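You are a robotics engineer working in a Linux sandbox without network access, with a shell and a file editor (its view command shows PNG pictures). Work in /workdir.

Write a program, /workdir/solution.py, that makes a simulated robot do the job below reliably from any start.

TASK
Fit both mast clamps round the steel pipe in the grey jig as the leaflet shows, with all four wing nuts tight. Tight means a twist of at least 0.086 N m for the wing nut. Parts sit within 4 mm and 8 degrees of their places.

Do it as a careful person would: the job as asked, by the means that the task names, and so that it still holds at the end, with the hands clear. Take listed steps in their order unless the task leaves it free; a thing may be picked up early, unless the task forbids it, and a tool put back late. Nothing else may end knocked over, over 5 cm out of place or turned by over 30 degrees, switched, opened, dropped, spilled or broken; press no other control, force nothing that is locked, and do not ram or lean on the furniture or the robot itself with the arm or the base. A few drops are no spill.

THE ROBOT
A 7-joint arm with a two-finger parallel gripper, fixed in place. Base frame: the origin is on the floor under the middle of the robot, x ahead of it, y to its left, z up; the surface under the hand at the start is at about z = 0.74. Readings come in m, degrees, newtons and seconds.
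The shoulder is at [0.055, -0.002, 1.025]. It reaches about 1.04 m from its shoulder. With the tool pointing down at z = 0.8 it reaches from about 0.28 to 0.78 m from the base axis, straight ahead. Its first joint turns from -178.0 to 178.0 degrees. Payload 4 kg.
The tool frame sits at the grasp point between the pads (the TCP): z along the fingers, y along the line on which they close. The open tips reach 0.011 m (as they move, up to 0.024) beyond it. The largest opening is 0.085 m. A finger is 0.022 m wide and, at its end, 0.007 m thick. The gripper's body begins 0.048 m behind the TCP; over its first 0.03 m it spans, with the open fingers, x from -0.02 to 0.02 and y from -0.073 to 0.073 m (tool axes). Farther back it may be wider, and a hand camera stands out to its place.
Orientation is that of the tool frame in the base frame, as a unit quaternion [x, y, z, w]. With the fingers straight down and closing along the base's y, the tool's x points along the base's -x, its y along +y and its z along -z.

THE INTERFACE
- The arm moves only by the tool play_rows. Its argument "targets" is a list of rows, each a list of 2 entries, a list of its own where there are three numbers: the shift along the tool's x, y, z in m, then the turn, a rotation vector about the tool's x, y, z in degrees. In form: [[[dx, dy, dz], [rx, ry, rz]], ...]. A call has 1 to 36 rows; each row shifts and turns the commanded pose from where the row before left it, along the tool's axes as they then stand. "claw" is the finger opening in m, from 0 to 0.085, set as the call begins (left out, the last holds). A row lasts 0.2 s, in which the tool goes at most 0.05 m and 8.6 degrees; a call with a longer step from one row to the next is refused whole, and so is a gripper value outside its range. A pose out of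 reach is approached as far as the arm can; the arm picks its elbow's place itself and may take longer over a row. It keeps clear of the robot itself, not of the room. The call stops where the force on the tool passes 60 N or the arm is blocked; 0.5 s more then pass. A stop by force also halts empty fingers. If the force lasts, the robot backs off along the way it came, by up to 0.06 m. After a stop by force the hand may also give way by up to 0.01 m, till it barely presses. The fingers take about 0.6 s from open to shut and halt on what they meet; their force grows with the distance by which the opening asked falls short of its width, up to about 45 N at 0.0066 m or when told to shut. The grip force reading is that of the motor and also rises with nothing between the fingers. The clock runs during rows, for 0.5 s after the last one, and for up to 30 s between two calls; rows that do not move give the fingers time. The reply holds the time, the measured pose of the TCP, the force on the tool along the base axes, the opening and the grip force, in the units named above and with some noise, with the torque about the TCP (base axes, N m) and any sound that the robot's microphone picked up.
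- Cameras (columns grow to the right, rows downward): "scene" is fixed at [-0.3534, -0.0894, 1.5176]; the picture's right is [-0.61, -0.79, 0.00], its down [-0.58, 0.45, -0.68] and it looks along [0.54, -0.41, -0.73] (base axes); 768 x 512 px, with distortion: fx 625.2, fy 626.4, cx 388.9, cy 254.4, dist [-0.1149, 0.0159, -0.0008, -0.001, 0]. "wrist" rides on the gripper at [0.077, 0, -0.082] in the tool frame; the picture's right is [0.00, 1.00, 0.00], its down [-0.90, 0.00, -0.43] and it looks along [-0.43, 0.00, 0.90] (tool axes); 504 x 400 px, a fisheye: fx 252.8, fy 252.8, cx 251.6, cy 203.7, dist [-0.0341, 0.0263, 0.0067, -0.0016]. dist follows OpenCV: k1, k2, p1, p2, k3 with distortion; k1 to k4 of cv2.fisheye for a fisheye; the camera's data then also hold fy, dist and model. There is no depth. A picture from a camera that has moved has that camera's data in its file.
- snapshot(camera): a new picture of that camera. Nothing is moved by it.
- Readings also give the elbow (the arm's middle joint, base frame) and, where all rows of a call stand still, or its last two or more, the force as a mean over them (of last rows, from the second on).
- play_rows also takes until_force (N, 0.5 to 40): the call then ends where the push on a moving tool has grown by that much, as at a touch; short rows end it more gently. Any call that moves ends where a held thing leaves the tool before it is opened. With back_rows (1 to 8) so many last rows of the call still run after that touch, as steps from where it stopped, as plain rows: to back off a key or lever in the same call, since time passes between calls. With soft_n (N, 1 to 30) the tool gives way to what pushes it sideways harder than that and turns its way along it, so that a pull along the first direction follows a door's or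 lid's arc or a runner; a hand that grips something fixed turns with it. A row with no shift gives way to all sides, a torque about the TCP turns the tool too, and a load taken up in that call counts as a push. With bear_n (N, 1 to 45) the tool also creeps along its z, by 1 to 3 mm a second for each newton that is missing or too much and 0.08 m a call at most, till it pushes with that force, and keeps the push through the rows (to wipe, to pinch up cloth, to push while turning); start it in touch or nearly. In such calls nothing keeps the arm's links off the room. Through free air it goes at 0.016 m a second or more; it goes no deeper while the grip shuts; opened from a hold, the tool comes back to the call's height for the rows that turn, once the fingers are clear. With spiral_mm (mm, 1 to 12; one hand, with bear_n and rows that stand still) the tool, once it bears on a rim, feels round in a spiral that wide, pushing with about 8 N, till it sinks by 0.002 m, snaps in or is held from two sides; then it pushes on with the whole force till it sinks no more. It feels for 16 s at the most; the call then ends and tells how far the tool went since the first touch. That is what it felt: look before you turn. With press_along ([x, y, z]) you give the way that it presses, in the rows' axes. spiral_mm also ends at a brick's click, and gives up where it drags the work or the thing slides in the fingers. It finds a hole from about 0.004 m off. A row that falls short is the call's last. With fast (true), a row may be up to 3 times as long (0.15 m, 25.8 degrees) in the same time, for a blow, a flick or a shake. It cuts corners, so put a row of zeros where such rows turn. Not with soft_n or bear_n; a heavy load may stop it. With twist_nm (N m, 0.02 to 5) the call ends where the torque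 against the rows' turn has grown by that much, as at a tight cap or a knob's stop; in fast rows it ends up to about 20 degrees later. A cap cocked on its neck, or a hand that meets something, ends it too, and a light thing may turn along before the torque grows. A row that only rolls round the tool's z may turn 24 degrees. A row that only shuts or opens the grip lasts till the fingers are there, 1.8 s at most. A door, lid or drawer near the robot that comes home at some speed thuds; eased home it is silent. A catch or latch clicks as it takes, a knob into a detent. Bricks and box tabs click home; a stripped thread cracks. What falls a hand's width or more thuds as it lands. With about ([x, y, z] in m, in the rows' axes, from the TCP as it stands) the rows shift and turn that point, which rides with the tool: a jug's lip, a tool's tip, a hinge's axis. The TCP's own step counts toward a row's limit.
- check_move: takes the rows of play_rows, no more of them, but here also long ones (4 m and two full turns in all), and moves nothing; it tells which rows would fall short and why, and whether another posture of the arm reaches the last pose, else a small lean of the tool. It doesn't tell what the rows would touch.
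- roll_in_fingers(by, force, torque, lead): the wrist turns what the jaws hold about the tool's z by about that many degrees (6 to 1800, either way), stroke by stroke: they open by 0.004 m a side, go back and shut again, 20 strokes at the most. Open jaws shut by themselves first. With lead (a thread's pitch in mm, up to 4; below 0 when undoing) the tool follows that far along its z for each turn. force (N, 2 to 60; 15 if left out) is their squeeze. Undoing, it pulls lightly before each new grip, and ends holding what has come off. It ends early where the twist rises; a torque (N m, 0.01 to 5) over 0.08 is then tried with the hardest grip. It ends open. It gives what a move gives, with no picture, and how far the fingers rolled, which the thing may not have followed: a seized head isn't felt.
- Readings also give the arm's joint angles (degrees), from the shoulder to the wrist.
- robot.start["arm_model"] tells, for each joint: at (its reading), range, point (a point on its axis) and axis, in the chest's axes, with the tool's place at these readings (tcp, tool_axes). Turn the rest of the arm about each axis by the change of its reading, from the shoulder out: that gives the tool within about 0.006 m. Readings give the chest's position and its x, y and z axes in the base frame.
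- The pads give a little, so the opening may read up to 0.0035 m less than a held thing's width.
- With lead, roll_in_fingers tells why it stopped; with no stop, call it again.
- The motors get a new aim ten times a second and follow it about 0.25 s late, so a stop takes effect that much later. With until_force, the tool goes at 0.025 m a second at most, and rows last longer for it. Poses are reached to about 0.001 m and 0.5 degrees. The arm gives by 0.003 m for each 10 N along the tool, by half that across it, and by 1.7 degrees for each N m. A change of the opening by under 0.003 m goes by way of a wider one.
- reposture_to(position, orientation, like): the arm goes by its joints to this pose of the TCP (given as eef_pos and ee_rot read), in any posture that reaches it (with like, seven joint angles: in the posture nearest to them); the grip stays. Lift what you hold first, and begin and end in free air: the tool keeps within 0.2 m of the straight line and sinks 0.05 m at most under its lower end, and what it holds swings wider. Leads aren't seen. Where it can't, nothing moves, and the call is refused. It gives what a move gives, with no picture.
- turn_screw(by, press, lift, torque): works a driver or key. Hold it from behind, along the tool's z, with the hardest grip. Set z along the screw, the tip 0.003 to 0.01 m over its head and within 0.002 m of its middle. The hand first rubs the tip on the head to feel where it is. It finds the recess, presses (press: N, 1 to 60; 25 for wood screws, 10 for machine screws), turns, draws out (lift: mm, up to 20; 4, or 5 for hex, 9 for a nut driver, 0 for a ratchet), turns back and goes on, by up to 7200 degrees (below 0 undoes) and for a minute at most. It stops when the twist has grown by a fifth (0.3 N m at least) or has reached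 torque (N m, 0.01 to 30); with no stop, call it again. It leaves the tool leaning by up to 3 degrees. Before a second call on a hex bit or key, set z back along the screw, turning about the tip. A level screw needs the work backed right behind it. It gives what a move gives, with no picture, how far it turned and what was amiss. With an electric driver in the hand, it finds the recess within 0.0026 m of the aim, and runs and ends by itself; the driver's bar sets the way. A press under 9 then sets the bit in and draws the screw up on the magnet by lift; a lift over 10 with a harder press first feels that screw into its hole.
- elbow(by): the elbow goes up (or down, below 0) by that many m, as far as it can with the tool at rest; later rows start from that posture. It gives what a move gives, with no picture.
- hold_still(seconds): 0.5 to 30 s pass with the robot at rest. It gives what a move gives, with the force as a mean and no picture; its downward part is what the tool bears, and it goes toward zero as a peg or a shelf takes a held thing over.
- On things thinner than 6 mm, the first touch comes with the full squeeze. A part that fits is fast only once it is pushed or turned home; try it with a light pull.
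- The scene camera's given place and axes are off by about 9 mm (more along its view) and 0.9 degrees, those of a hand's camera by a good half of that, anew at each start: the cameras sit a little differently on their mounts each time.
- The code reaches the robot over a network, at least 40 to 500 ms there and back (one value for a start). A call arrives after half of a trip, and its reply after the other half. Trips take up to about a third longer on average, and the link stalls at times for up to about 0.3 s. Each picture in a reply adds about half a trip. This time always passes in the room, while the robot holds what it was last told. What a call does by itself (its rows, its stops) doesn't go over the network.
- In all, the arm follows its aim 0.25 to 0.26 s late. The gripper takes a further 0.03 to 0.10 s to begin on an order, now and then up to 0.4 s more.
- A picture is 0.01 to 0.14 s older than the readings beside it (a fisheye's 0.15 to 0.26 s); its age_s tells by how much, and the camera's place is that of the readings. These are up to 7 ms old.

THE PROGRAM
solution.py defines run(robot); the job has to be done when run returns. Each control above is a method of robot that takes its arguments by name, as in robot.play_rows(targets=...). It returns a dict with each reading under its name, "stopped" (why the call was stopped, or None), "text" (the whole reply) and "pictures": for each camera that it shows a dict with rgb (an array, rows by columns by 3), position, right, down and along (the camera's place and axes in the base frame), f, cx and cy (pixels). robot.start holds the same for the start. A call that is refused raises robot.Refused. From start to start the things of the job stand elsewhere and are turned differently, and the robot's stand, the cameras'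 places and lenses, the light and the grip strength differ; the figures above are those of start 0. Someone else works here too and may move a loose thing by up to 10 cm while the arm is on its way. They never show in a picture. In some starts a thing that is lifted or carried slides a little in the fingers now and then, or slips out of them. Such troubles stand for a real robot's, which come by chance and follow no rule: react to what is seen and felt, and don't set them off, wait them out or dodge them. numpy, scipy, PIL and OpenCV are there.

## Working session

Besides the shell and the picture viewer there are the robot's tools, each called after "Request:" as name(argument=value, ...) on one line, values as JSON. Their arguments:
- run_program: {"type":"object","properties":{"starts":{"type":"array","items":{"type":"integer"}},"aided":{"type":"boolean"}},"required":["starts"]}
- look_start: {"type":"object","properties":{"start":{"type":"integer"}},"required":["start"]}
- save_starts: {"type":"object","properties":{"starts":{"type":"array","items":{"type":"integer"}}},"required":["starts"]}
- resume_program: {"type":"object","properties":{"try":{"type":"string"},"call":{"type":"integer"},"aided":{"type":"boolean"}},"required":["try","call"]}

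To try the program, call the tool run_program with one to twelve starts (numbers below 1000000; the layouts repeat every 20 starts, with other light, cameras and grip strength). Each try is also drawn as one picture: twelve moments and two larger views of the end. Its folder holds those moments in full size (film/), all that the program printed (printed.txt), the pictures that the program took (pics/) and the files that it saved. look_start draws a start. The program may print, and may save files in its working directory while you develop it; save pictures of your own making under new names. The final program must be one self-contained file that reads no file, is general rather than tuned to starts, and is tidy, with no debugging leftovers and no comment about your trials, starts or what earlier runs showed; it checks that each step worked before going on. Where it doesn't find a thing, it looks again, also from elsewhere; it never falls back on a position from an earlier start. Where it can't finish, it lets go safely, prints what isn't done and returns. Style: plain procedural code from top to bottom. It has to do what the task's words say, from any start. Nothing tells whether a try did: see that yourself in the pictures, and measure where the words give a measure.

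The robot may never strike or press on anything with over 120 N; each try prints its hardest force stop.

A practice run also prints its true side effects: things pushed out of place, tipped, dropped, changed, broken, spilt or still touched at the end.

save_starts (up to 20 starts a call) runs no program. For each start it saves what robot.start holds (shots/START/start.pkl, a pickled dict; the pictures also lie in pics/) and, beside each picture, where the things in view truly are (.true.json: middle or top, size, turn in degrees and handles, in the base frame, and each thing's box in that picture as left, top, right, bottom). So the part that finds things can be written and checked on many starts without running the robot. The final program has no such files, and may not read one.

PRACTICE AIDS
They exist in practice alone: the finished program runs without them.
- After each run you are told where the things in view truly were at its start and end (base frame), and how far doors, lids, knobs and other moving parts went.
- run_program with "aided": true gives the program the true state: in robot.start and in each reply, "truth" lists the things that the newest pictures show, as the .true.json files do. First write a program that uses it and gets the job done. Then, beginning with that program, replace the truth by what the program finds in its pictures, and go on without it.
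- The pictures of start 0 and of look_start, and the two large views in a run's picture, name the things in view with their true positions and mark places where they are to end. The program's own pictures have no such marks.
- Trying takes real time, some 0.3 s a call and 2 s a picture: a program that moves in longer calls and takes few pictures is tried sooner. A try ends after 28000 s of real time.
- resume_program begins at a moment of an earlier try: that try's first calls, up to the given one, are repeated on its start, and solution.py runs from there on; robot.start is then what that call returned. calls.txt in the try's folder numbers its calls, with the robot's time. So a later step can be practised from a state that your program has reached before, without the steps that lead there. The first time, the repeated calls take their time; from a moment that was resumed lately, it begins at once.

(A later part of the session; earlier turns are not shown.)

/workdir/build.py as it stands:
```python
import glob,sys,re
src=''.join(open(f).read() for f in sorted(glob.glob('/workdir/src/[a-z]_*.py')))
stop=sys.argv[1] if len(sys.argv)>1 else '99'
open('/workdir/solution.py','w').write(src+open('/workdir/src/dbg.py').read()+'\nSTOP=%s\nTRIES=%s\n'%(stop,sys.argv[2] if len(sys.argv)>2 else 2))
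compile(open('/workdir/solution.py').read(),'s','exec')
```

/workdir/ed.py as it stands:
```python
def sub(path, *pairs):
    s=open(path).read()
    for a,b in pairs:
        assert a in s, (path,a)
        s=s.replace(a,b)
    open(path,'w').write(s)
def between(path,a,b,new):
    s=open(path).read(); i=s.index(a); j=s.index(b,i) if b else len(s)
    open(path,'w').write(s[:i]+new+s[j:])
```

```bash
cd /workdir && cat src/e_plan.py src/f_look.py
```

```text
# ---------------------------------------------------------------- room for the hand

CORNERS = np.array(list(product((0, 1), repeat=3)))
BOX_MARGIN = np.array([0.0012] * 2 + [0.002] * 6 + [0.004] * 2 + [0.005] * 3 + [0.015])


def others(item):
    return [other for other in S.things if other is not item]


def surroundings(without=None):
    """Points on everything in the way, with a fourth column: the berth that each is given."""
    bodies = [np.insert(body(item), 3, 0.007 if item.kind == "leaflet" else 0, axis=1) for item in others(without)]
    return np.vstack(bodies + [np.zeros((0, 4))])


def gaps(boxes, p, R, points, within):
    """For each box that rides with the tool, the distances to the points within reach of it, less their berth."""
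    local = (R.T @ (points[:, :3] - p).T).astype(np.float32)
    low, high = boxes[:, 0, :, None] - within, boxes[:, 1, :, None] + within
    near = np.flatnonzero(((local > low.min(0)) & (local < high.max(0))).all(0))
    box, point = np.nonzero(((local[:, near] > low) & (local[:, near] < high)).all(1))
    at = local[:, near[point]].T
    outside = np.maximum(np.maximum(boxes[box, 0] - at, at - boxes[box, 1]), 0)
    return box, np.linalg.norm(outside, axis=1) - points[near[point], 3]


def room(p, R, opening, points, load=None, enough=0.03):
    """How much more room than it needs the hand has at a pose, with a load given by its box."""
    boxes, margin = hand_boxes(opening), BOX_MARGIN
    if load is not None:
        boxes, margin = np.concatenate([boxes, [load]]), np.append(margin, 0.003)
    corners = p + (boxes[:, :1] + CORNERS * (boxes[:, 1:] - boxes[:, :1])) @ R.T
    above = (corners[..., 2] - ground(corners.reshape(-1, 3)).reshape(-1, 8)).min(1) - margin + 0.0007
    if above.min() < 0:
        return above.min()
    box, gap = gaps(boxes, p, R, points, enough + 0.012)
    return min((gap - margin[box]).min(initial=enough), above[2:].min(), above[:2].min() + 0.004)


def in_cloth(p, R, opening):
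    """How many points of cloth the hand is in."""
    return len(gaps(hand_boxes(opening), p, R, S.cloth, 0.004)[0])


def load_box():
    if S.held is None:
        return None
    points = S.held.in_hand.p + SOLID[S.held.kind] @ S.held.in_hand.R.T
    return np.array([points.min(0), points.max(0)])


def routes(p, R):
    """Ways to a pose, the lowest and straightest first, each as a way up, a way across and a way down."""
    for height, inward in product((0.09, 0.12, 0.15, 0.19, 0.24, 0.3), (False, True)):
        ends = [(drawn_in(np.r_[at[:2], max(at[2], S.table + height)], axes), axes) for at, axes in ((S.p, S.R), (p, R))]
        stops = ends
        if inward:
            between = S.shoulder + 0.5 * heading(azimuth(S.p) + wrap(azimuth(p) - azimuth(S.p)) / 2)
            between[2] = max(end[0][2] for end in ends)
            twist = np.clip((twist_at(S.p, S.R) + twist_at(p, R)) / 2, -150, 150)
            stops = [ends[0], (between, with_twist(between, pointing_down(0), twist)), ends[1]]
        rise = line(S.p, S.R, *ends[0]) if np.linalg.norm(ends[0][0] - S.p) > 1e-6 else []
        descent = line(*ends[1], p, R) if np.linalg.norm(ends[1][0] - p) > 1e-6 else []
        yield rise, [pose for a, b in zip(stops, stops[1:]) for pose in arc(*a, *b)], descent


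def clearance(poses, opening):
    points, load = np.vstack([surroundings(S.held), S.cloth]), load_box()
    return min(room(*pose, opening, points, load) for pose in poses)


def go_over(p, R, claw):
    """Goes to a pose, up and over whatever is in the way."""
    opening = max(S.reply["opening"], claw or 0)
    wanted = min(0.02, clearance([(S.p, S.R), (p, R)], opening)) - 0.001
    best = (-np.inf, None)
    for rise, across, descent in routes(p, R):
        merit = clearance(across + descent[:-1], opening)
        merit -= 0.003 * sum(not (reachable(*pose) and posture(*pose)[5] > 12) for pose in across[2:-2])
        if merit > best[0] + 0.001:
            best = (merit, rise + across + descent)
        if merit >= max(wanted, 0.012) or merit >= wanted and min(at[2] for at, _ in across) > S.table + 0.14:
            break
    log("travel", len(best[1]), round(best[0], 4), round(wanted, 4), "top", round(max(q[2] for q, _ in best[1]), 3))
    must(follow(best[1] + [(p, R)], **({} if claw is None else {"claw": claw})))


def perch(joints):
    """An upright posture with a well bent wrist and one halfway to these joints, with room all along that way."""
    p, _ = forward(joints)
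    twist = np.clip(wrap(joints[6] + joints[4] * np.cos(np.radians(joints[5]))), -120, 120)
    options = []
    for height, reach in product((0.15, 0.22), (0.52, 0.44)):
        at = np.r_[(S.shoulder + reach * heading(azimuth(p)))[:2], S.table + height]
        upright = posture(at, with_twist(at, pointing_down(0), twist))
        for share in (0.5, 0.75, 1.0):
            via = np.r_[upright[:4] + (1 - share) * (joints - upright)[:4], upright[4:] + share * (joints - upright)[4:]]
            way = [forward(between) for between in np.vstack([np.linspace(upright, via, 8), np.linspace(via, joints, 8)])]
            options.append((min(0.022, clearance(way, S.reply["opening"])) - 0.02 * height - 0.004 * share, upright, via))
    log("perch", np.round([o[0] for o in options], 3))
    return max(options, key=lambda option: option[0])[1:]


def travel(p, R, claw=None):
    """Goes to a pose. Where the wrist has to pass through straight, it does so by the joints, in free air."""
    raise_elbow()
    if not well_bent(joints_now()):
        if S.p[2] < S.table + 0.09:
            move(drawn_in(S.p + 0.04 * UP, S.R), step=0.02)
        for joints in perch(joints_now())[::-1]:
            reposture(joints)
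    if well_bent(posture(p, R)):
        return go_over(p, R, claw)
    above = posture(drawn_in(np.r_[p[:2], max(p[2], S.table + 0.085)], R), R)
    upright, via = perch(above)
    go_over(*forward(upright), claw)
    reposture(via)
    reposture(above)
    must(follow(line(S.p, S.R, p, R) + [(p, R)]))


# ---------------------------------------------------------------- grips

def grip(yaw, pitch, at, depth, width, spare, cost, final=False, lie=np.eye(3)):
    """A way to hold a part, as the tool's pose in the part's axes. With the part lying as lie turns it, the
    tool's x heads to yaw, the hand leans back by pitch, and the fingers reach depth below the point at."""
    R = pointing_down(yaw) @ spin(pitch * Y)
    side = np.sign(pitch)
    ahead = side * min(0.011, depth / np.tan(np.radians(2 * abs(pitch)) + 1e-6))
    p = at - ahead * heading(yaw) - depth * UP - R @ [-0.011 * side, 0, finger_tip(width)]
    return SimpleNamespace(p=lie.T @ p, R=lie.T @ R, width=width, opening=min(0.085, width + spare),
                           cost=cost + abs(pitch) / 30, final=final)


def all_grips():
    grips = {kind: [] for kind in ("bolt", "pipe", "saddle", "nut")}
    for lie in (spin(90 * Y), spin(90 * Y) @ spin(180 * UP)):
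        for pitch, cost in ((50, 0), (55, 0.3), (60, 0.6), (45, 0.5)):
            for inset, depth, extra in ((0.002, 0.0112, -1.5), (0.003, 0.008, 0), (0.008, 0.003, 4)):
                grips["bolt"].append(grip(180, pitch, -inset * X, depth, 0.065, 0.015, cost + extra, True, lie))
        for yaw, pitch, depth in product((0, 180), (0, 10, -10, 20, -20, 35), (0.006, 0.003)):
            grips["bolt"].append(grip(yaw, pitch, -0.0385 * X, depth, 0.065, 0.015, 2 * (depth < 0.005), False, lie))
    for yaw, pitch, rolled in product((0, 180), (0, 12, -12, 25, -25, 38), range(-45, 46, 15)):
        grips["pipe"].append(grip(yaw, pitch, 0 * X, 0.0135, 0.048, 0.024, abs(rolled) / 60, True, spin(rolled * X)))
    for yaw, pitch in product((0, 180), (0, 12, -12, 24, -24, 36, -36, 48)):
        if abs(pitch) < 30:
            grips["saddle"].append(grip(yaw, pitch, 0 * X, 0.007 if pitch == 0 else 0.0085, 0.028, 0.017, 0, True))
        for along in (0, 0.018, -0.018):
            grips["saddle"].append(grip(yaw, pitch, along * X, 0.012, 0.028, 0.014, 1 + 30 * abs(along)))
        grips["saddle"].append(grip(yaw + 90, pitch, 0 * X, 0.012, 0.082, 0.003, 4))
        for askew in (0, 12, -12, 24, -24):
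            for spare in (0.016, 0.007):
                grips["nut"].append(grip(yaw + askew, pitch, 0.007 * UP, 0.005, 0.0155, spare,
                                         abs(askew) / 20 + (spare < 0.01), pitch == 0))
        for end, depth in product((1, -1), (0.007, 0.004, 0.002)):
            grips["nut"].append(grip(yaw, pitch, np.array([end * (0.0195 if pitch == 0 else 0.016), 0, 0.0165]),
                                     depth, 0.003, 0.009, 3 - 200 * depth))
        grips["nut"].append(grip(yaw + 90, pitch, 0.015 * UP, 0.007, 0.038, 0.012, 3.5))
    return grips


GRIPS = all_grips()


def tool_pose(item, hold):
    return item.p + item.R @ hold.p, item.R @ hold.R


def effort(item, hold, points):
    """What it costs to have the hand round a part this way; infinite where it cannot be done."""
    p, R = tool_pose(item, hold)
    if R[2, 2] > -0.45 or not reachable(p, R):
        return np.inf
    spare = 0.004
    for back, opening in ((0, hold.opening), (0, hold.width), (0.025, hold.opening)):
        spare = room(p - back * R[:, 2], R, opening, points, enough=spare)
        if spare <= 0:
            return np.inf
    *_, elbow, _, bend, twist = posture(p, R)
    return (400 * (0.004 - spare) + min(8, 0.3 * in_cloth(p, R, hold.opening)) + (1 + R[2, 2])
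            + max(0, 30 - elbow) / 20 + max(0, abs(twist) - 100) / 80 + max(0, bend - 100, 20 - abs(bend)) / 20)


def free_spots(item, count=2):
    """Places on the bare table, within easy reach, with nothing near."""
    spots = S.bare
    points = np.vstack([surroundings(item), S.cloth])
    clear = np.minimum(KDTree(points[:, :2]).query(spots[:, :2])[0], spots[:, 3])
    reach = np.linalg.norm((spots[:, :3] - S.shoulder)[:, :2], axis=1)
    merit = np.minimum(clear, 0.09) - 0.2 * abs(reach - 0.55) - 0.03 * np.linalg.norm(spots[:, :3] - item.p, axis=1)
    merit[clear < 0.05] = -1
    found = []
    while len(found) < count and merit.max() > -1:
        found.append(spots[merit.argmax(), :3])
        merit[np.linalg.norm(spots[:, :3] - found[-1], axis=1) < 0.08] = -1
    return found


def stages(item):
    """Poses in which a part may be put down to be taken anew."""
    poses = []
    rails = [tray for tray in S.things if tray.kind == "pipe tray" and item.kind == "bolt"]
    for tray, side, yaw, flip in product(rails, (1, -1), (90, 78, 102), (0, 180)):
        R = tray.R @ spin(yaw * UP) @ spin(90 * Y) @ spin(flip * UP)
        pose = thing("bolt", tray.p + tray.R @ [side * 0.05, 0.0475, RAIL_TOP + ROD] + 0.0385 * R[:, 2], R)
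        if all(KDTree(body(other)).query(body(pose))[0].min() > 0.004 for other in others(item) if other is not tray):
            poses.append(pose)
    lies = RESTS.get(item.kind, [np.eye(3)])
    if item.kind == "bolt":
        lies = [lies[0], lies[0] @ spin(180 * UP)]
    for spot, lie, yaw in product(free_spots(item), lies, range(0, 360, 45)):
        height = -(SOLID[item.kind] @ lie.T)[:, 2].min()
        pose = thing(item.kind, spot + height * UP, spin((azimuth(spot) + yaw) * UP) @ lie)
        pose.p[:2] += (spot - middle(pose))[:2]
        poses.append(pose)
    return poses


def cheapest(pose, costs, points):
    """Of a part's grips, each with a cost so far, the one that comes cheapest in this pose: its cost and number."""
    best = (np.inf, 0)
    for index in np.argsort(costs):
        if costs[index] + 0.1 >= best[0]:
            break
        best = min(best, (costs[index] + effort(pose, GRIPS[pose.kind][index], points), index))
    return best


def choose(item, goals):
    """The next grip on a part, where to take it with that, and whether that is one of the goals."""
    grips, points = GRIPS[item.kind], surroundings(item)
    own = np.array([hold.cost + 3 * sum(hold is snag for snag in item.snags) for hold in grips])
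    there = np.full((len(grips), len(goals) or 1), np.inf)
    for index, hold in enumerate(grips):
        if hold.final:
            there[index] = [effort(goal, hold, points) for goal in goals] or 0
    direct, best = cheapest(item, own + there.min(1), points)
    plans = [(direct, best, goals[there[best].argmin()] if goals else None, True)]
    if direct > 4:
        poses = stages(item)
        here = own + [effort(item, hold, points) for hold in grips]
        onward = np.array([cheapest(pose, own + there.min(1), points)[0] for pose in poses])
        fetched = [cheapest(pose, here, points) for pose in poses]
        if direct == np.inf and not any(np.isfinite(a + b) for a, (b, _) in zip(onward, fetched)):
            ready = [pose for pose, cost in zip(poses, onward) if np.isfinite(cost)]
            later = own + [min([effort(pose, hold, points) for pose in ready], default=np.inf) for hold in grips]
            onward = np.array([cheapest(pose, later, points)[0] for pose in poses])
        plans += [(3 + cost + after, index, pose, False) for pose, (cost, index), after in zip(poses, fetched, onward)]
    cost, best, pose, final = min(plans, key=lambda plan: plan[0])
    if cost == np.inf:
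        raise Setback(f"no way to grip the {item.kind}")
    S.cost = cost
    return grips[best], pose, final


def fitted(*place):
    """The part that sits in a place of the assembly, or None."""
    return next((item for item in S.things if item.place == place), None)


def goals_for(kind, station):
    """All the poses in which a part sits right in the jig; the station, 1 or -1, names the clamp."""
    jig = S.jig
    if kind == "pipe":
        return [thing(kind, jig.p + PIPE_AXIS * UP, jig.R @ spin(yaw * UP) @ spin(rolled * X))
                for yaw, rolled in product((0, 180), range(-45, 46, 15))]
    height, yaws = {"bolt": (BOLT_TIPS, (0, 180)), "saddle": (SADDLE_TOP, (90, -90))}[kind]
    p = jig.p + jig.R @ [station * POST_X, 0, height]
    if kind == "saddle":
        p[:2] = fitted("bolt", station).p[:2]
    return [thing(kind, p, jig.R @ spin(yaw * UP)) for yaw in yaws]


# ---------------------------------------------------------------- looking round

CAMERA = np.array([0.077, 0.0, -0.082])
COUNTS = {"pipe": 1, "saddle": 2, "bolt": 2, "nut": 4}


def of_kind(kind):
    return [item for item in S.things if item.kind == kind]


def lookalikes(kind, without=None):
    """The known things that could be mistaken for one of this kind."""
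    return [item for item in others(without) if item.kind == "leaflet" or LOOKS[item.kind][0] == LOOKS[kind][0]]


def overview(offsets, reach=0.47):
    """Pictures from high up, at these headings from the middle of the work place."""
    views = []
    for offset in sorted(offsets, reverse=wrap(azimuth(S.p) - S.middle) > 0):
        a = S.middle + offset
        p = S.shoulder + reach * heading(a)
        p[2] = S.table + 0.28
        travel(p, pointing_down(a, 35 if reach > 0.45 else 15, a + 180), claw=0.085)
        views.append(look())
    return views


def viewpoint(target, distance, twist, lean, toward):
    """The pose from which the camera has a place in full view, or None if the hand cannot be there."""
    a = azimuth(target)
    R = pointing_down(a + twist, lean, a + toward)
    p = target - R @ (CAMERA + distance * unit(np.array([-0.15, 0, 1])))
    p[2] = max(p[2], S.table + 0.075)
    near = drawn_in(p, R)
    if np.linalg.norm(near - p) < 0.06 and reachable(near, R) and well_bent(posture(near, R)):
        if clearance([(near, R)], 0.085) > 0.012:
            return near, R
    return None


def look_at(target, distance=0.17, avoid=None):
    """A picture of a place from as steeply above as can be. With avoid, from elsewhere than that view."""
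    options = []
    for twist, lean, further in product(range(-120, 121, 30), (0, 10, 20, 30, 40), (0, 0.04, 0.09)):
        options.append((abs(twist - twist_at(S.p, S.R)) / 100 + lean / 15 + 40 * further, distance + further, twist, lean, 180))
        options += [(cost + 0.3, *same, toward) for cost, *same, _ in options[-1:] for toward in (110, -110, 0) if lean]
    for _, *option in sorted(options):
        pose = viewpoint(target, *option)
        if pose is None:
            continue
        sight = unit(target - pose[0] - pose[1] @ CAMERA)
        if avoid is None or sight @ unit(target - eye(avoid)) < np.cos(np.radians(19)):
            travel(*pose, claw=None if S.held else 0.085)
            return look()
    raise Setback("no place to look from")


def look_twice(target, distance=0.17):
    first = look_at(target, distance)
    return [first, look_at(target, distance, first)]


def calibrate():
    """Finds the jig exactly, and with it how the camera really sits on the hand."""
    views = []
    for twist, lean, toward, distance in ((-150, 0, 0, 0.2), (-60, 25, -60, 0.21), (-60, 25, 180, 0.18), (30, 0, 0, 0.16),
                                          (30, 30, 90, 0.22), (120, 25, 120, 0.18), (150, 0, 0, 0.24), (150, 25, -90, 0.22)):
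        for share, further in product((1, 0.6, 0.3), (0, 0.05)):
            pose = viewpoint(S.jig.p + PLATE_TOP * UP, distance + further, twist * share, lean, toward)
            if pose is not None:
                travel(*pose)
                views.append(look())
                break
    fit_edges(views, S.jig, loose(0.01, 0.01, 3), (16, 10, 6, 4, 3, 2, 1.5, 1.5), mount=np.array([0.005] * 3 + [0.01] * 3))
    log("calibrated", len(views), S.mount, S.jig.p, S.jig.score)
    if len(views) < 4 or S.jig.score < 0.6:
        raise Setback("the jig does not show clearly")
    S.calibrated, S.table = True, S.jig.p[2]
    return views


def survey():
    """Finds the jig, the parts and what stands round them."""
    S.things, S.cloth, views = [], np.zeros((0, 4)), []
    for offsets in ((-40, -13, 13, 40), (-66, -27, 0, 27, 66)):
        views += overview(offsets)
        learn_wood(views)
        leaflet = find(views, "leaflet")
        jig = find(views, "jig", besides=leaflet)
        if leaflet and jig:
            break
    if not jig:
        raise Setback("the jig was not found")
    S.jig, S.things = jig[0], leaflet + jig
    map_table(views)
    views = [mask_hand(view) for view in views + calibrate()]
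    map_table(views)
    leaflet = find(views, "leaflet") or leaflet
    S.things = leaflet + jig + find(views, "tray", 2)
    for kind, count in COUNTS.items():
        S.things += find(views, kind, count, besides=lookalikes(kind))
    S.things = [item for item in S.things if item.kind != "tray"] + find_trays(views, of_kind("bolt"))
    log("survey", [(t.kind, t.p.round(3).tolist(), round(t.score, 2)) for t in S.things])


def search(kind):
    """Looks over the whole table for the parts of a kind that are not accounted for."""
    for offsets, reach in (((-40, -13, 13, 40), 0.47), ((-60, -30, 0, 30, 60), 0.4), ((-50, -25, 0, 25, 50), 0.56)):
        missing = COUNTS[kind] - len(of_kind(kind))
        if missing:
            found = find(overview(offsets, reach), kind, missing, besides=lookalikes(kind), lies=9)
            log("search", kind, [(t.p.round(3), round(t.merit, 2)) for t in found])
            S.things += found


def locate(item):
    """Finds a loose part anew from close by. Returns the views that show it."""
    for _ in range(3):
        centre = middle(item)
        views = look_twice(centre, 0.2 if item.kind == "pipe" else 0.16)
        for half in (0.06, 0.17):
            found = find(views, item.kind, 1, centre, half, lookalikes(item.kind, item), 9, [item])
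            if found and (half > 0.1 or found[0].merit > 0.45):
                break
        else:
            break
        item.p, item.R, item.score = found[0].p, found[0].R, found[0].score
        scores = [agreement([view], item)[0] for view in views]
        log("located", item.kind, item.p, item.R[2].round(2), round(found[0].merit, 2), np.round(scores, 2), versus(item))
        if np.linalg.norm(middle(item) - centre) < 0.03 and min(scores) > 0.4:
            return views
    S.things = others(item)
    raise Setback(f"the {item.kind} is not where it was")


def jig_shows(views, jig):
    """Whether both the long and the short edges of the jig's plate are there, as far as they can be seen."""
    scores = []
    for edges in (EDGES["jig"][np.abs(EDGES["jig"][:, axis]) > 0.5] for axis in (3, 4)):
        match, seen = np.hstack([edge_match(view, *outline(view, jig, edges)[1:], 1.0) for view in views])
        scores.append((match.sum() + 3) / (seen.sum() + 6))
    S.cost = np.round(scores, 2)
    return min(scores) > 0.33


def follow_jig(views, gain=0.0):
    """Brings the pose of the jig, and of all that is in it, up to date, if its edges then match better by gain.
    Tells whether it is still about where it was."""
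    inside = [item for item in S.things if item.place]
    views = [without(view, inside) for view in views]
    jig = fit_edges(views, copy_of(S.jig), loose(0.003, 0, 1.5), (6, 4, 3, 2, 1.5))
    if not jig_shows(views, jig):
        log("jig lost", S.cost)
        views, gain = look_twice(S.jig.p, 0.24), 0.0
        jig = next(iter(find(views, "jig", 1, S.jig.p, 0.25, of_kind("leaflet"), hints=[S.jig])), None)
        if jig is None:
            raise Setback("the jig does not show clearly")
        if jig.R[:, 0] @ S.jig.R[:, 0] < 0:
            jig.R = jig.R @ spin(180 * UP)
    turn, origin = jig.R @ S.jig.R.T, S.jig.p
    log("jig", ((jig.p - origin) * 1e3).round(1), turn_between(S.jig.R, jig.R)[2].round(2), round(jig.score, 2), round(agreement(views, S.jig)[0], 2), S.cost)
    if agreement(views, jig)[0] > agreement(views, S.jig)[0] + gain:
        for item in inside + [S.jig]:
            item.p, item.R = jig.p + turn @ (item.p - origin), turn @ item.R
    return np.linalg.norm(S.jig.p - origin) < 0.01


def inspect(item, distance):
    """Two views of a part in the jig, by which the jig is also found anew."""
    for _ in range(3):
        views = look_twice(item.p, distance)
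        if follow_jig(views):
            return views
    raise Setback("the jig does not stay in its place")


def leg_edges(length, tips=(LEG_Y * Y, -LEG_Y * Y)):
    """The ends of a U-bolt's legs."""
    return np.vstack([np.vstack([rod_sides(tip, tip - length * UP, ROD, 0.0015), circle(tip, 0.0036, 20)]) for tip in tips])


def measure_legs(views, bolt, length):
    """Finds a U-bolt that stands in the jig by as much of its legs as shows."""
    edges = leg_edges(length)
    across, along = S.jig.R[:, 1], S.jig.R[:, 0]
    shifts = np.array([a * across + b * along for a in np.arange(-0.003, 0.0031, 0.0005) for b in (-0.0005, 0, 0.0005)])
    bolt.p = bolt.p + shifts[agreement(views, bolt, shifts, edges=edges).argmax()]
    none = np.zeros(3)
    freedom = np.array([np.r_[0.0015 * across, none], np.r_[0.0005 * along, none], np.r_[0.0005 * UP, none],
                        np.r_[none, 1.5 * along], np.r_[none, 0.4 * UP]])
    fit_edges(views, bolt, freedom, (2, 1.5, 1.5), edges)
    log("legs", ((bolt.p - S.jig.p) @ S.jig.R * 1e3).round(1), (bolt.R[:, 2] @ S.jig.R).round(3), round(bolt.score, 2), versus(bolt))
```

```bash
cd /workdir && cat src/g_hand.py src/h_job.py src/dbg.py
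```

```text
# ---------------------------------------------------------------- taking and putting

def nudge(shift, step=0.04, **options):
    """Goes by a shift from the commanded pose."""
    return move(S.p + shift, step=step, **options)


def feel(shift, force, step=0.004):
    """Goes slowly by a shift, till something pushes back. Tells whether it did."""
    start, axes = S.p, S.R
    stopped = nudge(shift, step, until_force=force)
    if stopped and "as much as was asked" not in stopped:
        raise Setback("a move was stopped: " + stopped)
    if stopped:
        S.p, S.R = start + unit(shift) * ((S.p - start) @ unit(shift)), axes
    return bool(stopped)


def carried(item):
    """The pose of a held part, as the hand stands now."""
    p, R = measured()
    return thing(item.kind, p + R @ item.in_hand.p, R @ item.in_hand.R)


def hand_for(item, goal):
    """The pose of the tool that brings a held part to a goal."""
    R = goal.R @ item.in_hand.R.T
    return goal.p - R @ item.in_hand.p, R


def squeeze(hold):
    return max(0, hold.width - 0.01)


def gripped(hold):
    """Whether the fingers stand as wide as they should in this grip."""
    return abs(S.reply["opening"] - hold.width) < min(0.0035, 0.6 * hold.width)


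def slid(item, view):
    """Where a view shows a held part to be. It is likeliest to have slid down or turned between the pads."""
    before = carried(item)
    x, y, z = view.tool.T
    pads = view.tcp + (finger_tip(view.opening) - 0.005) * z
    down = unit(y[2] * y - UP)
    aside = np.cross(y, down)
    pairs = np.array(list(product(np.arange(-0.002, 0.0101, 0.001), np.arange(-0.008, 0.0081, 0.001))))
    shifts, odds = pairs @ [down, aside], np.abs(pairs) @ [4, 12]
    trials = []
    for pitch in range(-30, 31, 3):
        trial = thing(item.kind, pads + spin(pitch * y) @ (before.p - pads), spin(pitch * y) @ before.R)
        scores = agreement([view], trial, shifts, 2.0) - odds - 0.003 * abs(pitch)
        trial.p, trial.score = trial.p + shifts[scores.argmax()], scores.max()
        trials.append(trial)
    none = np.zeros(3)
    freedom = np.array([np.r_[0.0007 * down, none], np.r_[0.0003 * aside, none], np.r_[0.0002 * y, none],
                        np.r_[np.radians(1) * np.cross(y, before.p - pads), y]])
    trials = [max(trials, key=lambda t: t.score), before]
    return max((fit_edges([view], trial, freedom, (3, 2, 1.5)) for trial in trials), key=lambda t: t.score)


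def check_hold(item):
    """Makes sure that a part is still in the hand, and notes how it has slid there. Returns a view past it."""
    view = look()
    if not gripped(item.hold):
        raise Setback(f"the {item.kind} has slipped out of the hand")
    if item.hold.width > 0.006:
        whole = mask_hand(SimpleNamespace(**vars(view)))
        best, before = slid(item, whole), carried(item)
        before.score = agreement([whole], before)[0]
        log("hold", item.kind, view.opening, round(before.score, 2), round(best.score, 2), ((best.p - before.p) @ view.tool * 1e3).round(1),
            (turn_between(before.R, best.R) @ before.R.T @ view.tool).round(1), versus(before))
        if best.score < 0.25:
            raise Setback(f"the {item.kind} is not in the hand as it should be")
        if best.score > before.score + 0.12:
            item.in_hand = thing(item.kind, (best.p - view.tcp) @ view.tool, view.tool.T @ best.R)
    return view


def grasp(item, hold, views):
    """Shuts the fingers on a part that these views show."""
    p, R = tool_pose(item, hold)
    travel(p - 0.045 * R[:, 2], R, claw=max(hold.opening, 0.05))
    view, score = look(), item.score
    fit_edges(views + [view], item, loose(0.002, 0.001, 3, 1))
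    log("before grip", item.kind, round(item.score, 2), round(agreement([view], item)[0], 2), versus(item))
    if agreement([view], item)[0] < 0.55 * score:
        raise Setback(f"the {item.kind} has moved")
    p, R = tool_pose(item, hold)
    item.snags.append(hold)
    must(rest(2, claw=hold.opening))
    settle(p - 0.022 * R[:, 2], R, 0.0012)
    if feel(0.021 * R[:, 2], 4):
        raise Setback(f"the fingers met something beside the {item.kind}")
    settle(p, R, 0.001)
    must(rest(3, claw=squeeze(hold)))
    if not gripped(hold):
        raise Setback(f"the fingers missed the {item.kind}")
    item.snags.pop()
    item.hold, item.in_hand, S.held = hold, thing(item.kind, -hold.R.T @ hold.p, hold.R.T), item


def release(item):
    """Opens the fingers and draws the hand back."""
    at = carried(item)
    item.p, item.R, S.held = at.p, at.R, None
    must(rest(3, claw=item.hold.opening))
    must(nudge(-0.03 * S.R[:, 2], 0.012))


def lower(p, R, height, force):
    """Lowers the tool to a pose from a height, till something touches. Returns how far above the pose that is."""
    settle(p + height * UP, R)
    touched = feel(-(height + 0.003) * UP, force)
    short = measured()[0][2] - p[2]
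    log("lowered", touched, round(short * 1e3, 1), S.reply["ft_force"])
    return short


def put_down(item, pose, slack):
    """Sets a held part down on the table or a tray, where it may touch by slack too early."""
    p, R = tool_pose(pose, item.hold)
    travel(drawn_in(p + 0.04 * UP, R), R)
    if lower(p, R, 0.03, 3) > slack:
        raise Setback(f"something is in the way of the {item.kind}")
    release(item)


def back_off():
    """Gets the hand out into free air after a setback, with nothing in it that it has not lifted."""
    item = S.held
    if item and item.place:
        S.held = None
    elif item and S.reply["opening"] < squeeze(item.hold) + 0.0015:
        item.p, S.held = np.r_[carried(item).p[:2], item.p[2]], None
    if not S.held:
        rest(3, claw=min(0.085, S.reply["opening"] + 0.012))
        nudge(-0.025 * S.R[:, 2], 0.012)
    move(drawn_in(S.p + 0.03 * UP, S.R), step=0.015)


# ---------------------------------------------------------------- U-bolts, pipe and saddles

# For each kind: the height over its place at which it is clear of the assembly, the height from which it is
# felt down, the push that means a touch, and how far short of its place it may stop.
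INSERTS = {"bolt": (0.08, 0.05, 6, 0.003), "pipe": (0.09, 0.07, 8, 0.005), "saddle": (0.05, 0.016, 6, 0.003)}
# Where to try, in the jig's axes, when a part does not go in.
OFFSETS = 0.0013 * np.array([0 * X, Y, -Y, X, -X])


def fetch(kind, station):
    """Lifts a loose part in a grip that it can be fitted with, putting it down and taking it anew if need be.
    Returns it, the number of the goal that suits the grip, and a view past it."""
    for _ in range(4):
        search(kind)
        loose_parts = [item for item in of_kind(kind) if not item.place]
        if not loose_parts:
            raise Setback(f"a {kind} was not found")
        item = min(loose_parts, key=lambda item: item.rank + radius(item.p))
        item.rank += 0.3
        views = locate(item)
        goals = [] if kind == "nut" else goals_for(kind, station)
        hold, pose, final = choose(item, goals)
        log("chosen", kind, hold.width, round(S.cost, 1), final, posture(*tool_pose(item, hold)).round())
        grasp(item, hold, views)
        must(move(drawn_in(S.p + 0.035 * UP, S.R), step=0.015))
        view = check_hold(item)
        if final:
            return item, next((index for index, goal in enumerate(goals) if goal is pose), None), view
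        put_down(item, pose, 0.008)
        item.rank -= 1
    raise Setback(f"there is no good grip on the {kind}")


def watch_jig(item, p, R, view):
    """Carries a part to near a pose, where the jig shows past it as far as can be, and finds the jig anew."""
    options = []
    for shift in [0 * X] + [0.06 * heading(a) for a in range(0, 360, 45)]:
        at = drawn_in(p + shift, R)
        moved = SimpleNamespace(lens=view.lens, tcp=at, axes=R @ view.tool.T @ view.axes)
        shown = pick_pixels(view.free, outline(moved, S.jig, EDGES["jig"])[1], cv2.INTER_NEAREST).mean()
        free = reachable(at, R) and clearance([(at, R)], S.reply["opening"]) > 0.01
        options.append((min(shown, 0.7) - 3 * np.linalg.norm(shift) + free, at))
    travel(max(options, key=lambda option: option[0])[1], R)
    follow_jig([check_hold(item)], 0.05)


def insert(kind, station):
    """Fetches a part and lowers it into its place in the jig."""
    clear, start, force, slack = INSERTS[kind]
    item, variant, view = fetch(kind, station)
    p, R = hand_for(item, goals_for(kind, station)[variant])
    watch_jig(item, p + clear * UP, R, view)
    goal = goals_for(kind, station)[variant]
    p, R = hand_for(item, goal)
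    travel(drawn_in(p + clear * UP, R), R)
    if kind != "pipe":
        check_hold(item)
    p, R = hand_for(item, goal)
    if not reachable(p, R) or room(p, R, item.hold.width, surroundings(item)) < -0.002:
        raise Setback(f"the {kind} has turned too far in the hand")
    for offset in OFFSETS:
        if lower(p + S.jig.R @ offset, R, start, force) < slack:
            item.place = (kind, station)
            release(item)
            return item
        must(move(np.r_[S.p[:2], p[2] + start], step=0.01))
    raise Setback(f"the {kind} does not go into its place")


def require(item, well):
    """Counts a part as loose again unless it sits well."""
    if not well:
        item.place = None
        raise Setback(f"the {item.kind} does not sit right")


def fit_bolt(station):
    bolt = fitted("bolt", station) or insert("bolt", station)
    goal = min(goals_for("bolt", station), key=lambda goal: np.linalg.norm(goal.R - bolt.R))
    bolt.p, bolt.R = goal.p, goal.R
    measure_legs(inspect(bolt, 0.15), bolt, 0.02)
    require(bolt, bolt.score > 0.33)


def pipe_offset(pipe):
    """How far the pipe lies off the jig's middle, in the jig's axes, and the views that show it."""
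    views = inspect(pipe, 0.2)
    seen = sharpen(views, pipe)
    pipe.p, pipe.R, pipe.score = seen.p, seen.R, seen.score
    offset = (pipe.p - S.jig.p - PIPE_AXIS * UP) @ S.jig.R
    log("pipe", (offset * 1e3).round(1), round(pipe.score, 2), versus(pipe))
    require(pipe, pipe.score > 0.35 and np.linalg.norm(offset[1:]) < 0.004 and abs(offset[0]) < 0.03)
    return offset[0], views


def fit_pipe():
    """Lays the pipe into the U-bolts, and shifts it till it is in the middle."""
    pipe = fitted("pipe", 0) or insert("pipe", 0)
    for tolerance in (0.0016, 0.002, 0.0025, 0.003):
        offset, views = pipe_offset(pipe)
        if abs(offset) < tolerance:
            return
        hold = choose(pipe, [pipe])[0]
        grasp(pipe, hold, views)
        p, R = measured()
        must(nudge(0.005 * UP))
        lower(p - offset * S.jig.R[:, 0], R, 0.005, 8)
        release(pipe)
    raise Setback("the pipe does not stay in the middle")


def check_saddle(station, distance):
    """Makes sure that a saddle sits on its U-bolt, and finds the tips of the legs in its holes."""
    saddle, bolt = fitted("saddle", station), fitted("bolt", station)
    views = inspect(bolt, distance)
    fit_edges(views, saddle, loose(0.002, 0.002, 2, 3))
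    offset = saddle.p - goals_for("saddle", station)[0].p
    log("saddle", (offset @ S.jig.R * 1e3).round(1), (saddle.R[:, 2] @ S.jig.R).round(3), round(saddle.score, 2), versus(saddle))
    return views, saddle.score > 0.45 and np.linalg.norm(offset) < 0.004 and saddle.R[2, 2] > np.cos(np.radians(7))


def fit_saddle(station):
    if not fitted("saddle", station):
        bolt = fitted("bolt", station)
        measure_legs(inspect(bolt, 0.14), bolt, 0.02)
        insert("saddle", station)
    require(fitted("saddle", station), check_saddle(station, 0.15)[1])


# ---------------------------------------------------------------- wing nuts

PITCH, NUT_START = 0.00125, SADDLE_TOP + 0.0064
# The fingers turn a nut by its wings, as a fork this wide and with this much slack, and go back wide open.
FORK, SLACK, WIDE = 0.019, 36, 0.048
SNUG, TIGHT = 0.06, 0.17


def upright_at(tip, twist):
    """Tool axes for working on a leg: straight down, or leaning as little as the reach allows."""
    for lean in range(12):
        R = with_twist(tip, pointing_down(0, lean, azimuth(tip) + 180), twist)
        if reachable(tip + 0.035 * UP, R):
            break
    return with_twist(tip + 0.02 * UP, R, twist)


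def leg_tip(station, side):
    bolt = fitted("bolt", station)
    return bolt.p + side * LEG_Y * np.sign(bolt.R[:, 1] @ S.jig.R[:, 1]) * bolt.R[:, 1]


def takes_thread(nut, tip, R):
    """Presses a held nut lightly on a leg's tip and turns it. Tells whether it then holds against a pull."""
    foot = nut.in_hand.p
    settle(tip + 0.005 * UP - R @ foot, R)
    free = mean_force()
    touched = feel(-0.011 * UP, 3, 0.001)
    log("touch", touched, ((carried(nut).p - tip) @ S.jig.R * 1e3).round(1), S.reply["ft_force"])
    must(nudge(-0.0008 * UP))
    stopped = roll(290, 0.001, foot, twist_nm=0.15)
    log("turned", stopped, ((carried(nut).p - tip) @ S.jig.R * 1e3).round(1), S.reply["ft_force"], S.reply["torque"])
    down = np.r_[S.p[:2], measured()[0][2]]
    must(move(down + 0.0028 * UP))
    pull = (free - mean_force())[2]
    log("pull", round(pull, 1), ((carried(nut).p - tip) @ S.jig.R * 1e3).round(1))
    if pull > 1.5:
        must(move(down))
        return True
    must(nudge(0.004 * UP))
    must(roll(twist_at(S.p, S.R) - twist_at(S.p, R), 0, foot))
    return False


def start_nut(station, side):
    """Fetches a wing nut and starts it on a leg. The open hand stays round it."""
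    measure_legs(check_saddle(station, 0.13)[0], fitted("bolt", station), 0.008)
    nut = fetch("nut", station)[0]
    for _ in range(3):
        tip = leg_tip(station, side)
        R = upright_at(tip, 150)
        travel(drawn_in(tip + 0.03 * UP - R @ nut.in_hand.p, R), R)
        follow_jig([check_hold(nut)], 0.08)
        if np.linalg.norm(carried(nut).p - leg_tip(station, side) - 0.03 * UP) < 0.012:
            break
    if nut.in_hand.R[2, 2] > -np.cos(np.radians(12)):
        raise Setback("the wing nut has turned too far in the hand")
    source = nut.p, nut.R
    nut.place = ("nut", station, side)
    nut.p = np.r_[leg_tip(station, side)[:2], S.table + NUT_START]
    for offset in OFFSETS:
        if takes_thread(nut, leg_tip(station, side) + S.jig.R @ offset, R):
            at, S.held = carried(nut), None
            nut.p, nut.R = np.r_[at.p[:2], nut.p[2]], spin(bearing(at.R[:, 0]) * UP)
            must(rest(3, claw=WIDE))
            return nut
    nut.p, nut.R, nut.place = *source, None
    raise Setback("the wing nut does not take the thread")


def fork_pose(nut):
    """The pose in which the fingers, loosely round a nut, just meet its wings; from there it can be turned furthest."""
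    R = upright_at(nut.p, 0)
    behind = wrap(bearing(nut.R[:, 0]) - SLACK - bearing(R[:, 0]) - 45, 180) + 45
    R = R @ spin(-behind * UP)
    return nut.p + 0.007 * UP - finger_tip(FORK) * R[:, 2], R


def reach_nut(nut):
    """Brings the open hand round a nut that is on its leg."""
    for _ in range(3):
        p, R = fork_pose(nut)
        travel(p - 0.04 * R[:, 2], R, claw=WIDE)
        follow_jig([look()], 0.08)
        p, R = fork_pose(nut)
        if np.linalg.norm(p - 0.04 * R[:, 2] - S.p) < 0.01:
            break
    settle(p - 0.018 * R[:, 2], R)
    if feel(0.018 * R[:, 2], 4):
        raise Setback("the fingers met something beside the wing nut")


def stroke(nut, torque, step):
    """Turns a nut by its wings, by half a turn at most. Tells whether the twist rose by this torque."""
    p, R = fork_pose(nut)
    must(roll(twist_at(S.p, S.R) - twist_at(p, R), claw=WIDE, before=2))
    settle(p, R, 0.001)
    degrees = min(180, twist_at(p, R) + 150)
    stopped = roll(degrees, degrees / 360 * PITCH, claw=FORK, before=3, twist_nm=torque, step=step)
    if stopped and "the torque grew" not in stopped:
        raise Setback("a move was stopped: " + stopped)
    turned = (bearing(R[:, 0]) - bearing(measured()[1][:, 0]) + 30) % 360 - 30
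    nut.R = spin(-turned * UP) @ nut.R
    nut.p = np.r_[nut.p[:2], max(nut.p[2] - turned / 360 * PITCH, S.table + SADDLE_TOP - 0.002)]
    log("stroke", round(turned), bool(stopped), S.reply["torque"], S.reply["ft_force"], S.reply["opening"], round((nut.p[2] - S.table) * 1e3, 1))
    return bool(stopped)


def leave_nut():
    must(roll(-12))
    must(rest(2, claw=WIDE))
    must(nudge(-0.03 * S.R[:, 2], 0.015))


def gap_under(nut):
    """How far a nut is from the saddle, going by the turns that it has made."""
    return nut.p[2] - S.table - SADDLE_TOP


def fit_nut(station, side):
    """Runs a nut down: the first of a clamp nearly to the saddle, the second till both are snug."""
    nut = fitted("nut", station, side)
    if nut:
        reach_nut(nut)
    else:
        nut = start_nut(station, side)
    paired = fitted("nut", station, -side)
    for _ in range(20):
        if gap_under(nut) < (-0.0015 if paired else 0.0006) or stroke(nut, SNUG, 22.5) and gap_under(nut) < 0.002:
            return leave_nut()
    raise Setback("the wing nut does not run down")


def tighten_nut(station, side):
    if not fitted("nut", station, side):
        fit_nut(station, side)
    nut = fitted("nut", station, side)
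    reach_nut(nut)
    tight = any(stroke(nut, TIGHT, 8) for _ in range(12))
    leave_nut()
    require(nut, tight)


# ---------------------------------------------------------------- the job

def check_assembly():
    if not all(check_saddle(station, 0.17)[1] for station in (1, -1)):
        raise Setback("a saddle does not show in its place")
    if abs(pipe_offset(fitted("pipe", 0))[0]) > 0.004:
        raise Setback("the pipe is off the middle")


def withdraw():
    overview([np.clip(wrap(azimuth(S.p) - S.middle), -20, 20)])


def attempt(step, *arguments):
    """Does a step. After a setback it puts back what it holds, and tries again."""
    for _ in range(TRIES):
        try:
            log("##", step.__name__, arguments)
            if S.held:
                put_down(S.held, S.held, np.inf)
            step(*arguments)
            return True
        except (Setback, S.robot.Refused) as setback:
            print(S.reply["time_s"], setback)
            log("SETBACK", setback)
            back_off()
    return False


def let_go():
    """Lowers what is still in the hand till it touches, and leaves it there."""
    if S.held:
        nudge((S.table - S.p[2]) * UP, 0.004, until_force=3)
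        S.held = None
        back_off()


def begin(robot):
    S.robot, S.reply, S.held, S.calibrated, S.table = robot, robot.start, None, False, 0.74
    S.things, S.cloth = [], np.zeros((0, 4))
    S.p, S.R = measured()
    learn_arm(robot.start)
    view = make_view(robot.start["pictures"]["wrist"], robot.start)
    S.mount = np.r_[view.axes.T @ view.tool @ CAMERA, 0, 0, 0]
    scene = robot.start["pictures"]["scene"]
    along = np.array(scene["along"])
    S.middle = azimuth(scene["position"] + along * (S.table - scene["position"][2]) / along[2])


def run(robot):
    begin(robot)
    legs = list(product((1, -1), repeat=2))
    steps = [("find the jig and the parts", survey)]
    steps += [("set a U-bolt into the jig", fit_bolt, station) for station in (1, -1)]
    steps += [("lay the pipe into the U-bolts", fit_pipe)]
    steps += [("set a saddle on a U-bolt", fit_saddle, station) for station in (1, -1)]
    steps += [("run a wing nut down", fit_nut, *leg) for leg in legs]
    steps += [("tighten a wing nut", tighten_nut, *leg) for leg in legs]
    steps += [("make sure that a wing nut is still tight", tighten_nut, *leg) for leg in legs]
    steps += [("look the assembly over", check_assembly)]
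    steps = steps[:STOP]
    while steps and attempt(*steps[0][1:]):
        steps.pop(0)
    if not attempt(withdraw):
        let_go()
    print("Not done: " + "; ".join(step[0] for step in steps) if steps else "Both clamps are fitted and tight.")


import pickle as _pickle, traceback as _tb
_OUT = open('out.txt', 'w'); _ROWS = open('rows.txt', 'w')
LOG = []; TRUTH = [None]
def log(*a):
    with np.printoptions(precision=4, suppress=True, linewidth=200):
        s = ' '.join(map(str, a)).replace('np.float64', '') + '\n'
    _OUT.write('%.0f p%d ' % (S.reply['time_s'], len(LOG) - 1) + s); _OUT.flush(); _ROWS.write(s)
def note(*a):
    r = S.reply; p, R = measured()
    extra = ' | '.join(l for l in r['text'].split('\n') if l.split(':')[0] not in ('time_s','eef_pos','ee_rot','ft_force','torque','opening','finger_force','joint angles','elbow','chest position','chest axes',"joints allow a turn about the tool's z of"))
    with np.printoptions(precision=4, suppress=True, linewidth=200):
        _ROWS.write(' '.join(map(str, ('   ', r['time_s'], *a, r['eef_pos'], 'e', ((p - S.p) * 1e3).round(1), turn_between(S.R, R).round(1), 'F', r['ft_force'], r['torque'], 'op', r['opening'], 'q', np.round(r['joint angles']).astype(int), posture(p, R).round().astype(int), extra))) + '\n'); _ROWS.flush()
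def keep(shot):
    TRUTH[0] = shot.get('truth')
    pic = dict(shot['pictures']['wrist']); pic.pop('rgb')
    LOG.append(dict(pic=pic, r={k: v for k, v in S.reply.items() if k != 'pictures'}, truth=shot.get('truth'), mount=S.mount.copy(), held=S.held and (S.held.kind, S.held.in_hand.p, S.held.in_hand.R),
                    things=[(t.kind, t.p.copy(), t.R.copy(), t.place) for t in getattr(S, 'things', [])]))
def versus(item):
    name = {'nut': 'wing nut', 'saddle': 'pipe saddle', 'bolt': 'u-bolt', 'pipe': 'short steel pipe'}[item.kind]
    c = item.p + item.R @ {'nut': .0095 * UP, 'saddle': -.012 * UP, 'bolt': -.038 * UP, 'pipe': 0 * UP}[item.kind]
    T = [t for t in TRUTH[0] or [] if t['name'] == name]
    if not T: return ''
    t = min(T, key=lambda t: np.linalg.norm(c - t['centre']))
    return 'vs %s tilt %s' % (((c - t['centre']) * 1e3).round(1), t['tilt'])
_run = run
def run(robot):
    try: _run(robot)
    except Exception:
        log(_tb.format_exc()); print(_tb.format_exc()[-400:])
    _pickle.dump(dict(LOG=LOG, S={k: v for k, v in vars(S).items() if k not in ('robot', 'reply')}), open('log.pkl', 'wb'))
```

```bash
cd /workdir && python - <<'E'
from ed import *
sub('src/g_hand.py',("before.score + 0.12:","before.score + (0.18 if item.kind == \"nut\" else 0.13):"))
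E
python build.py 99 5 && df -h /workdir | tail -1 && free -m
```

```text
/dev/vda        252G  2.4G   79G   3% /
               total        used        free      shared  buff/cache   available
Mem:            3987         320        3332          13         553        3666
Swap:              0           0           0
```

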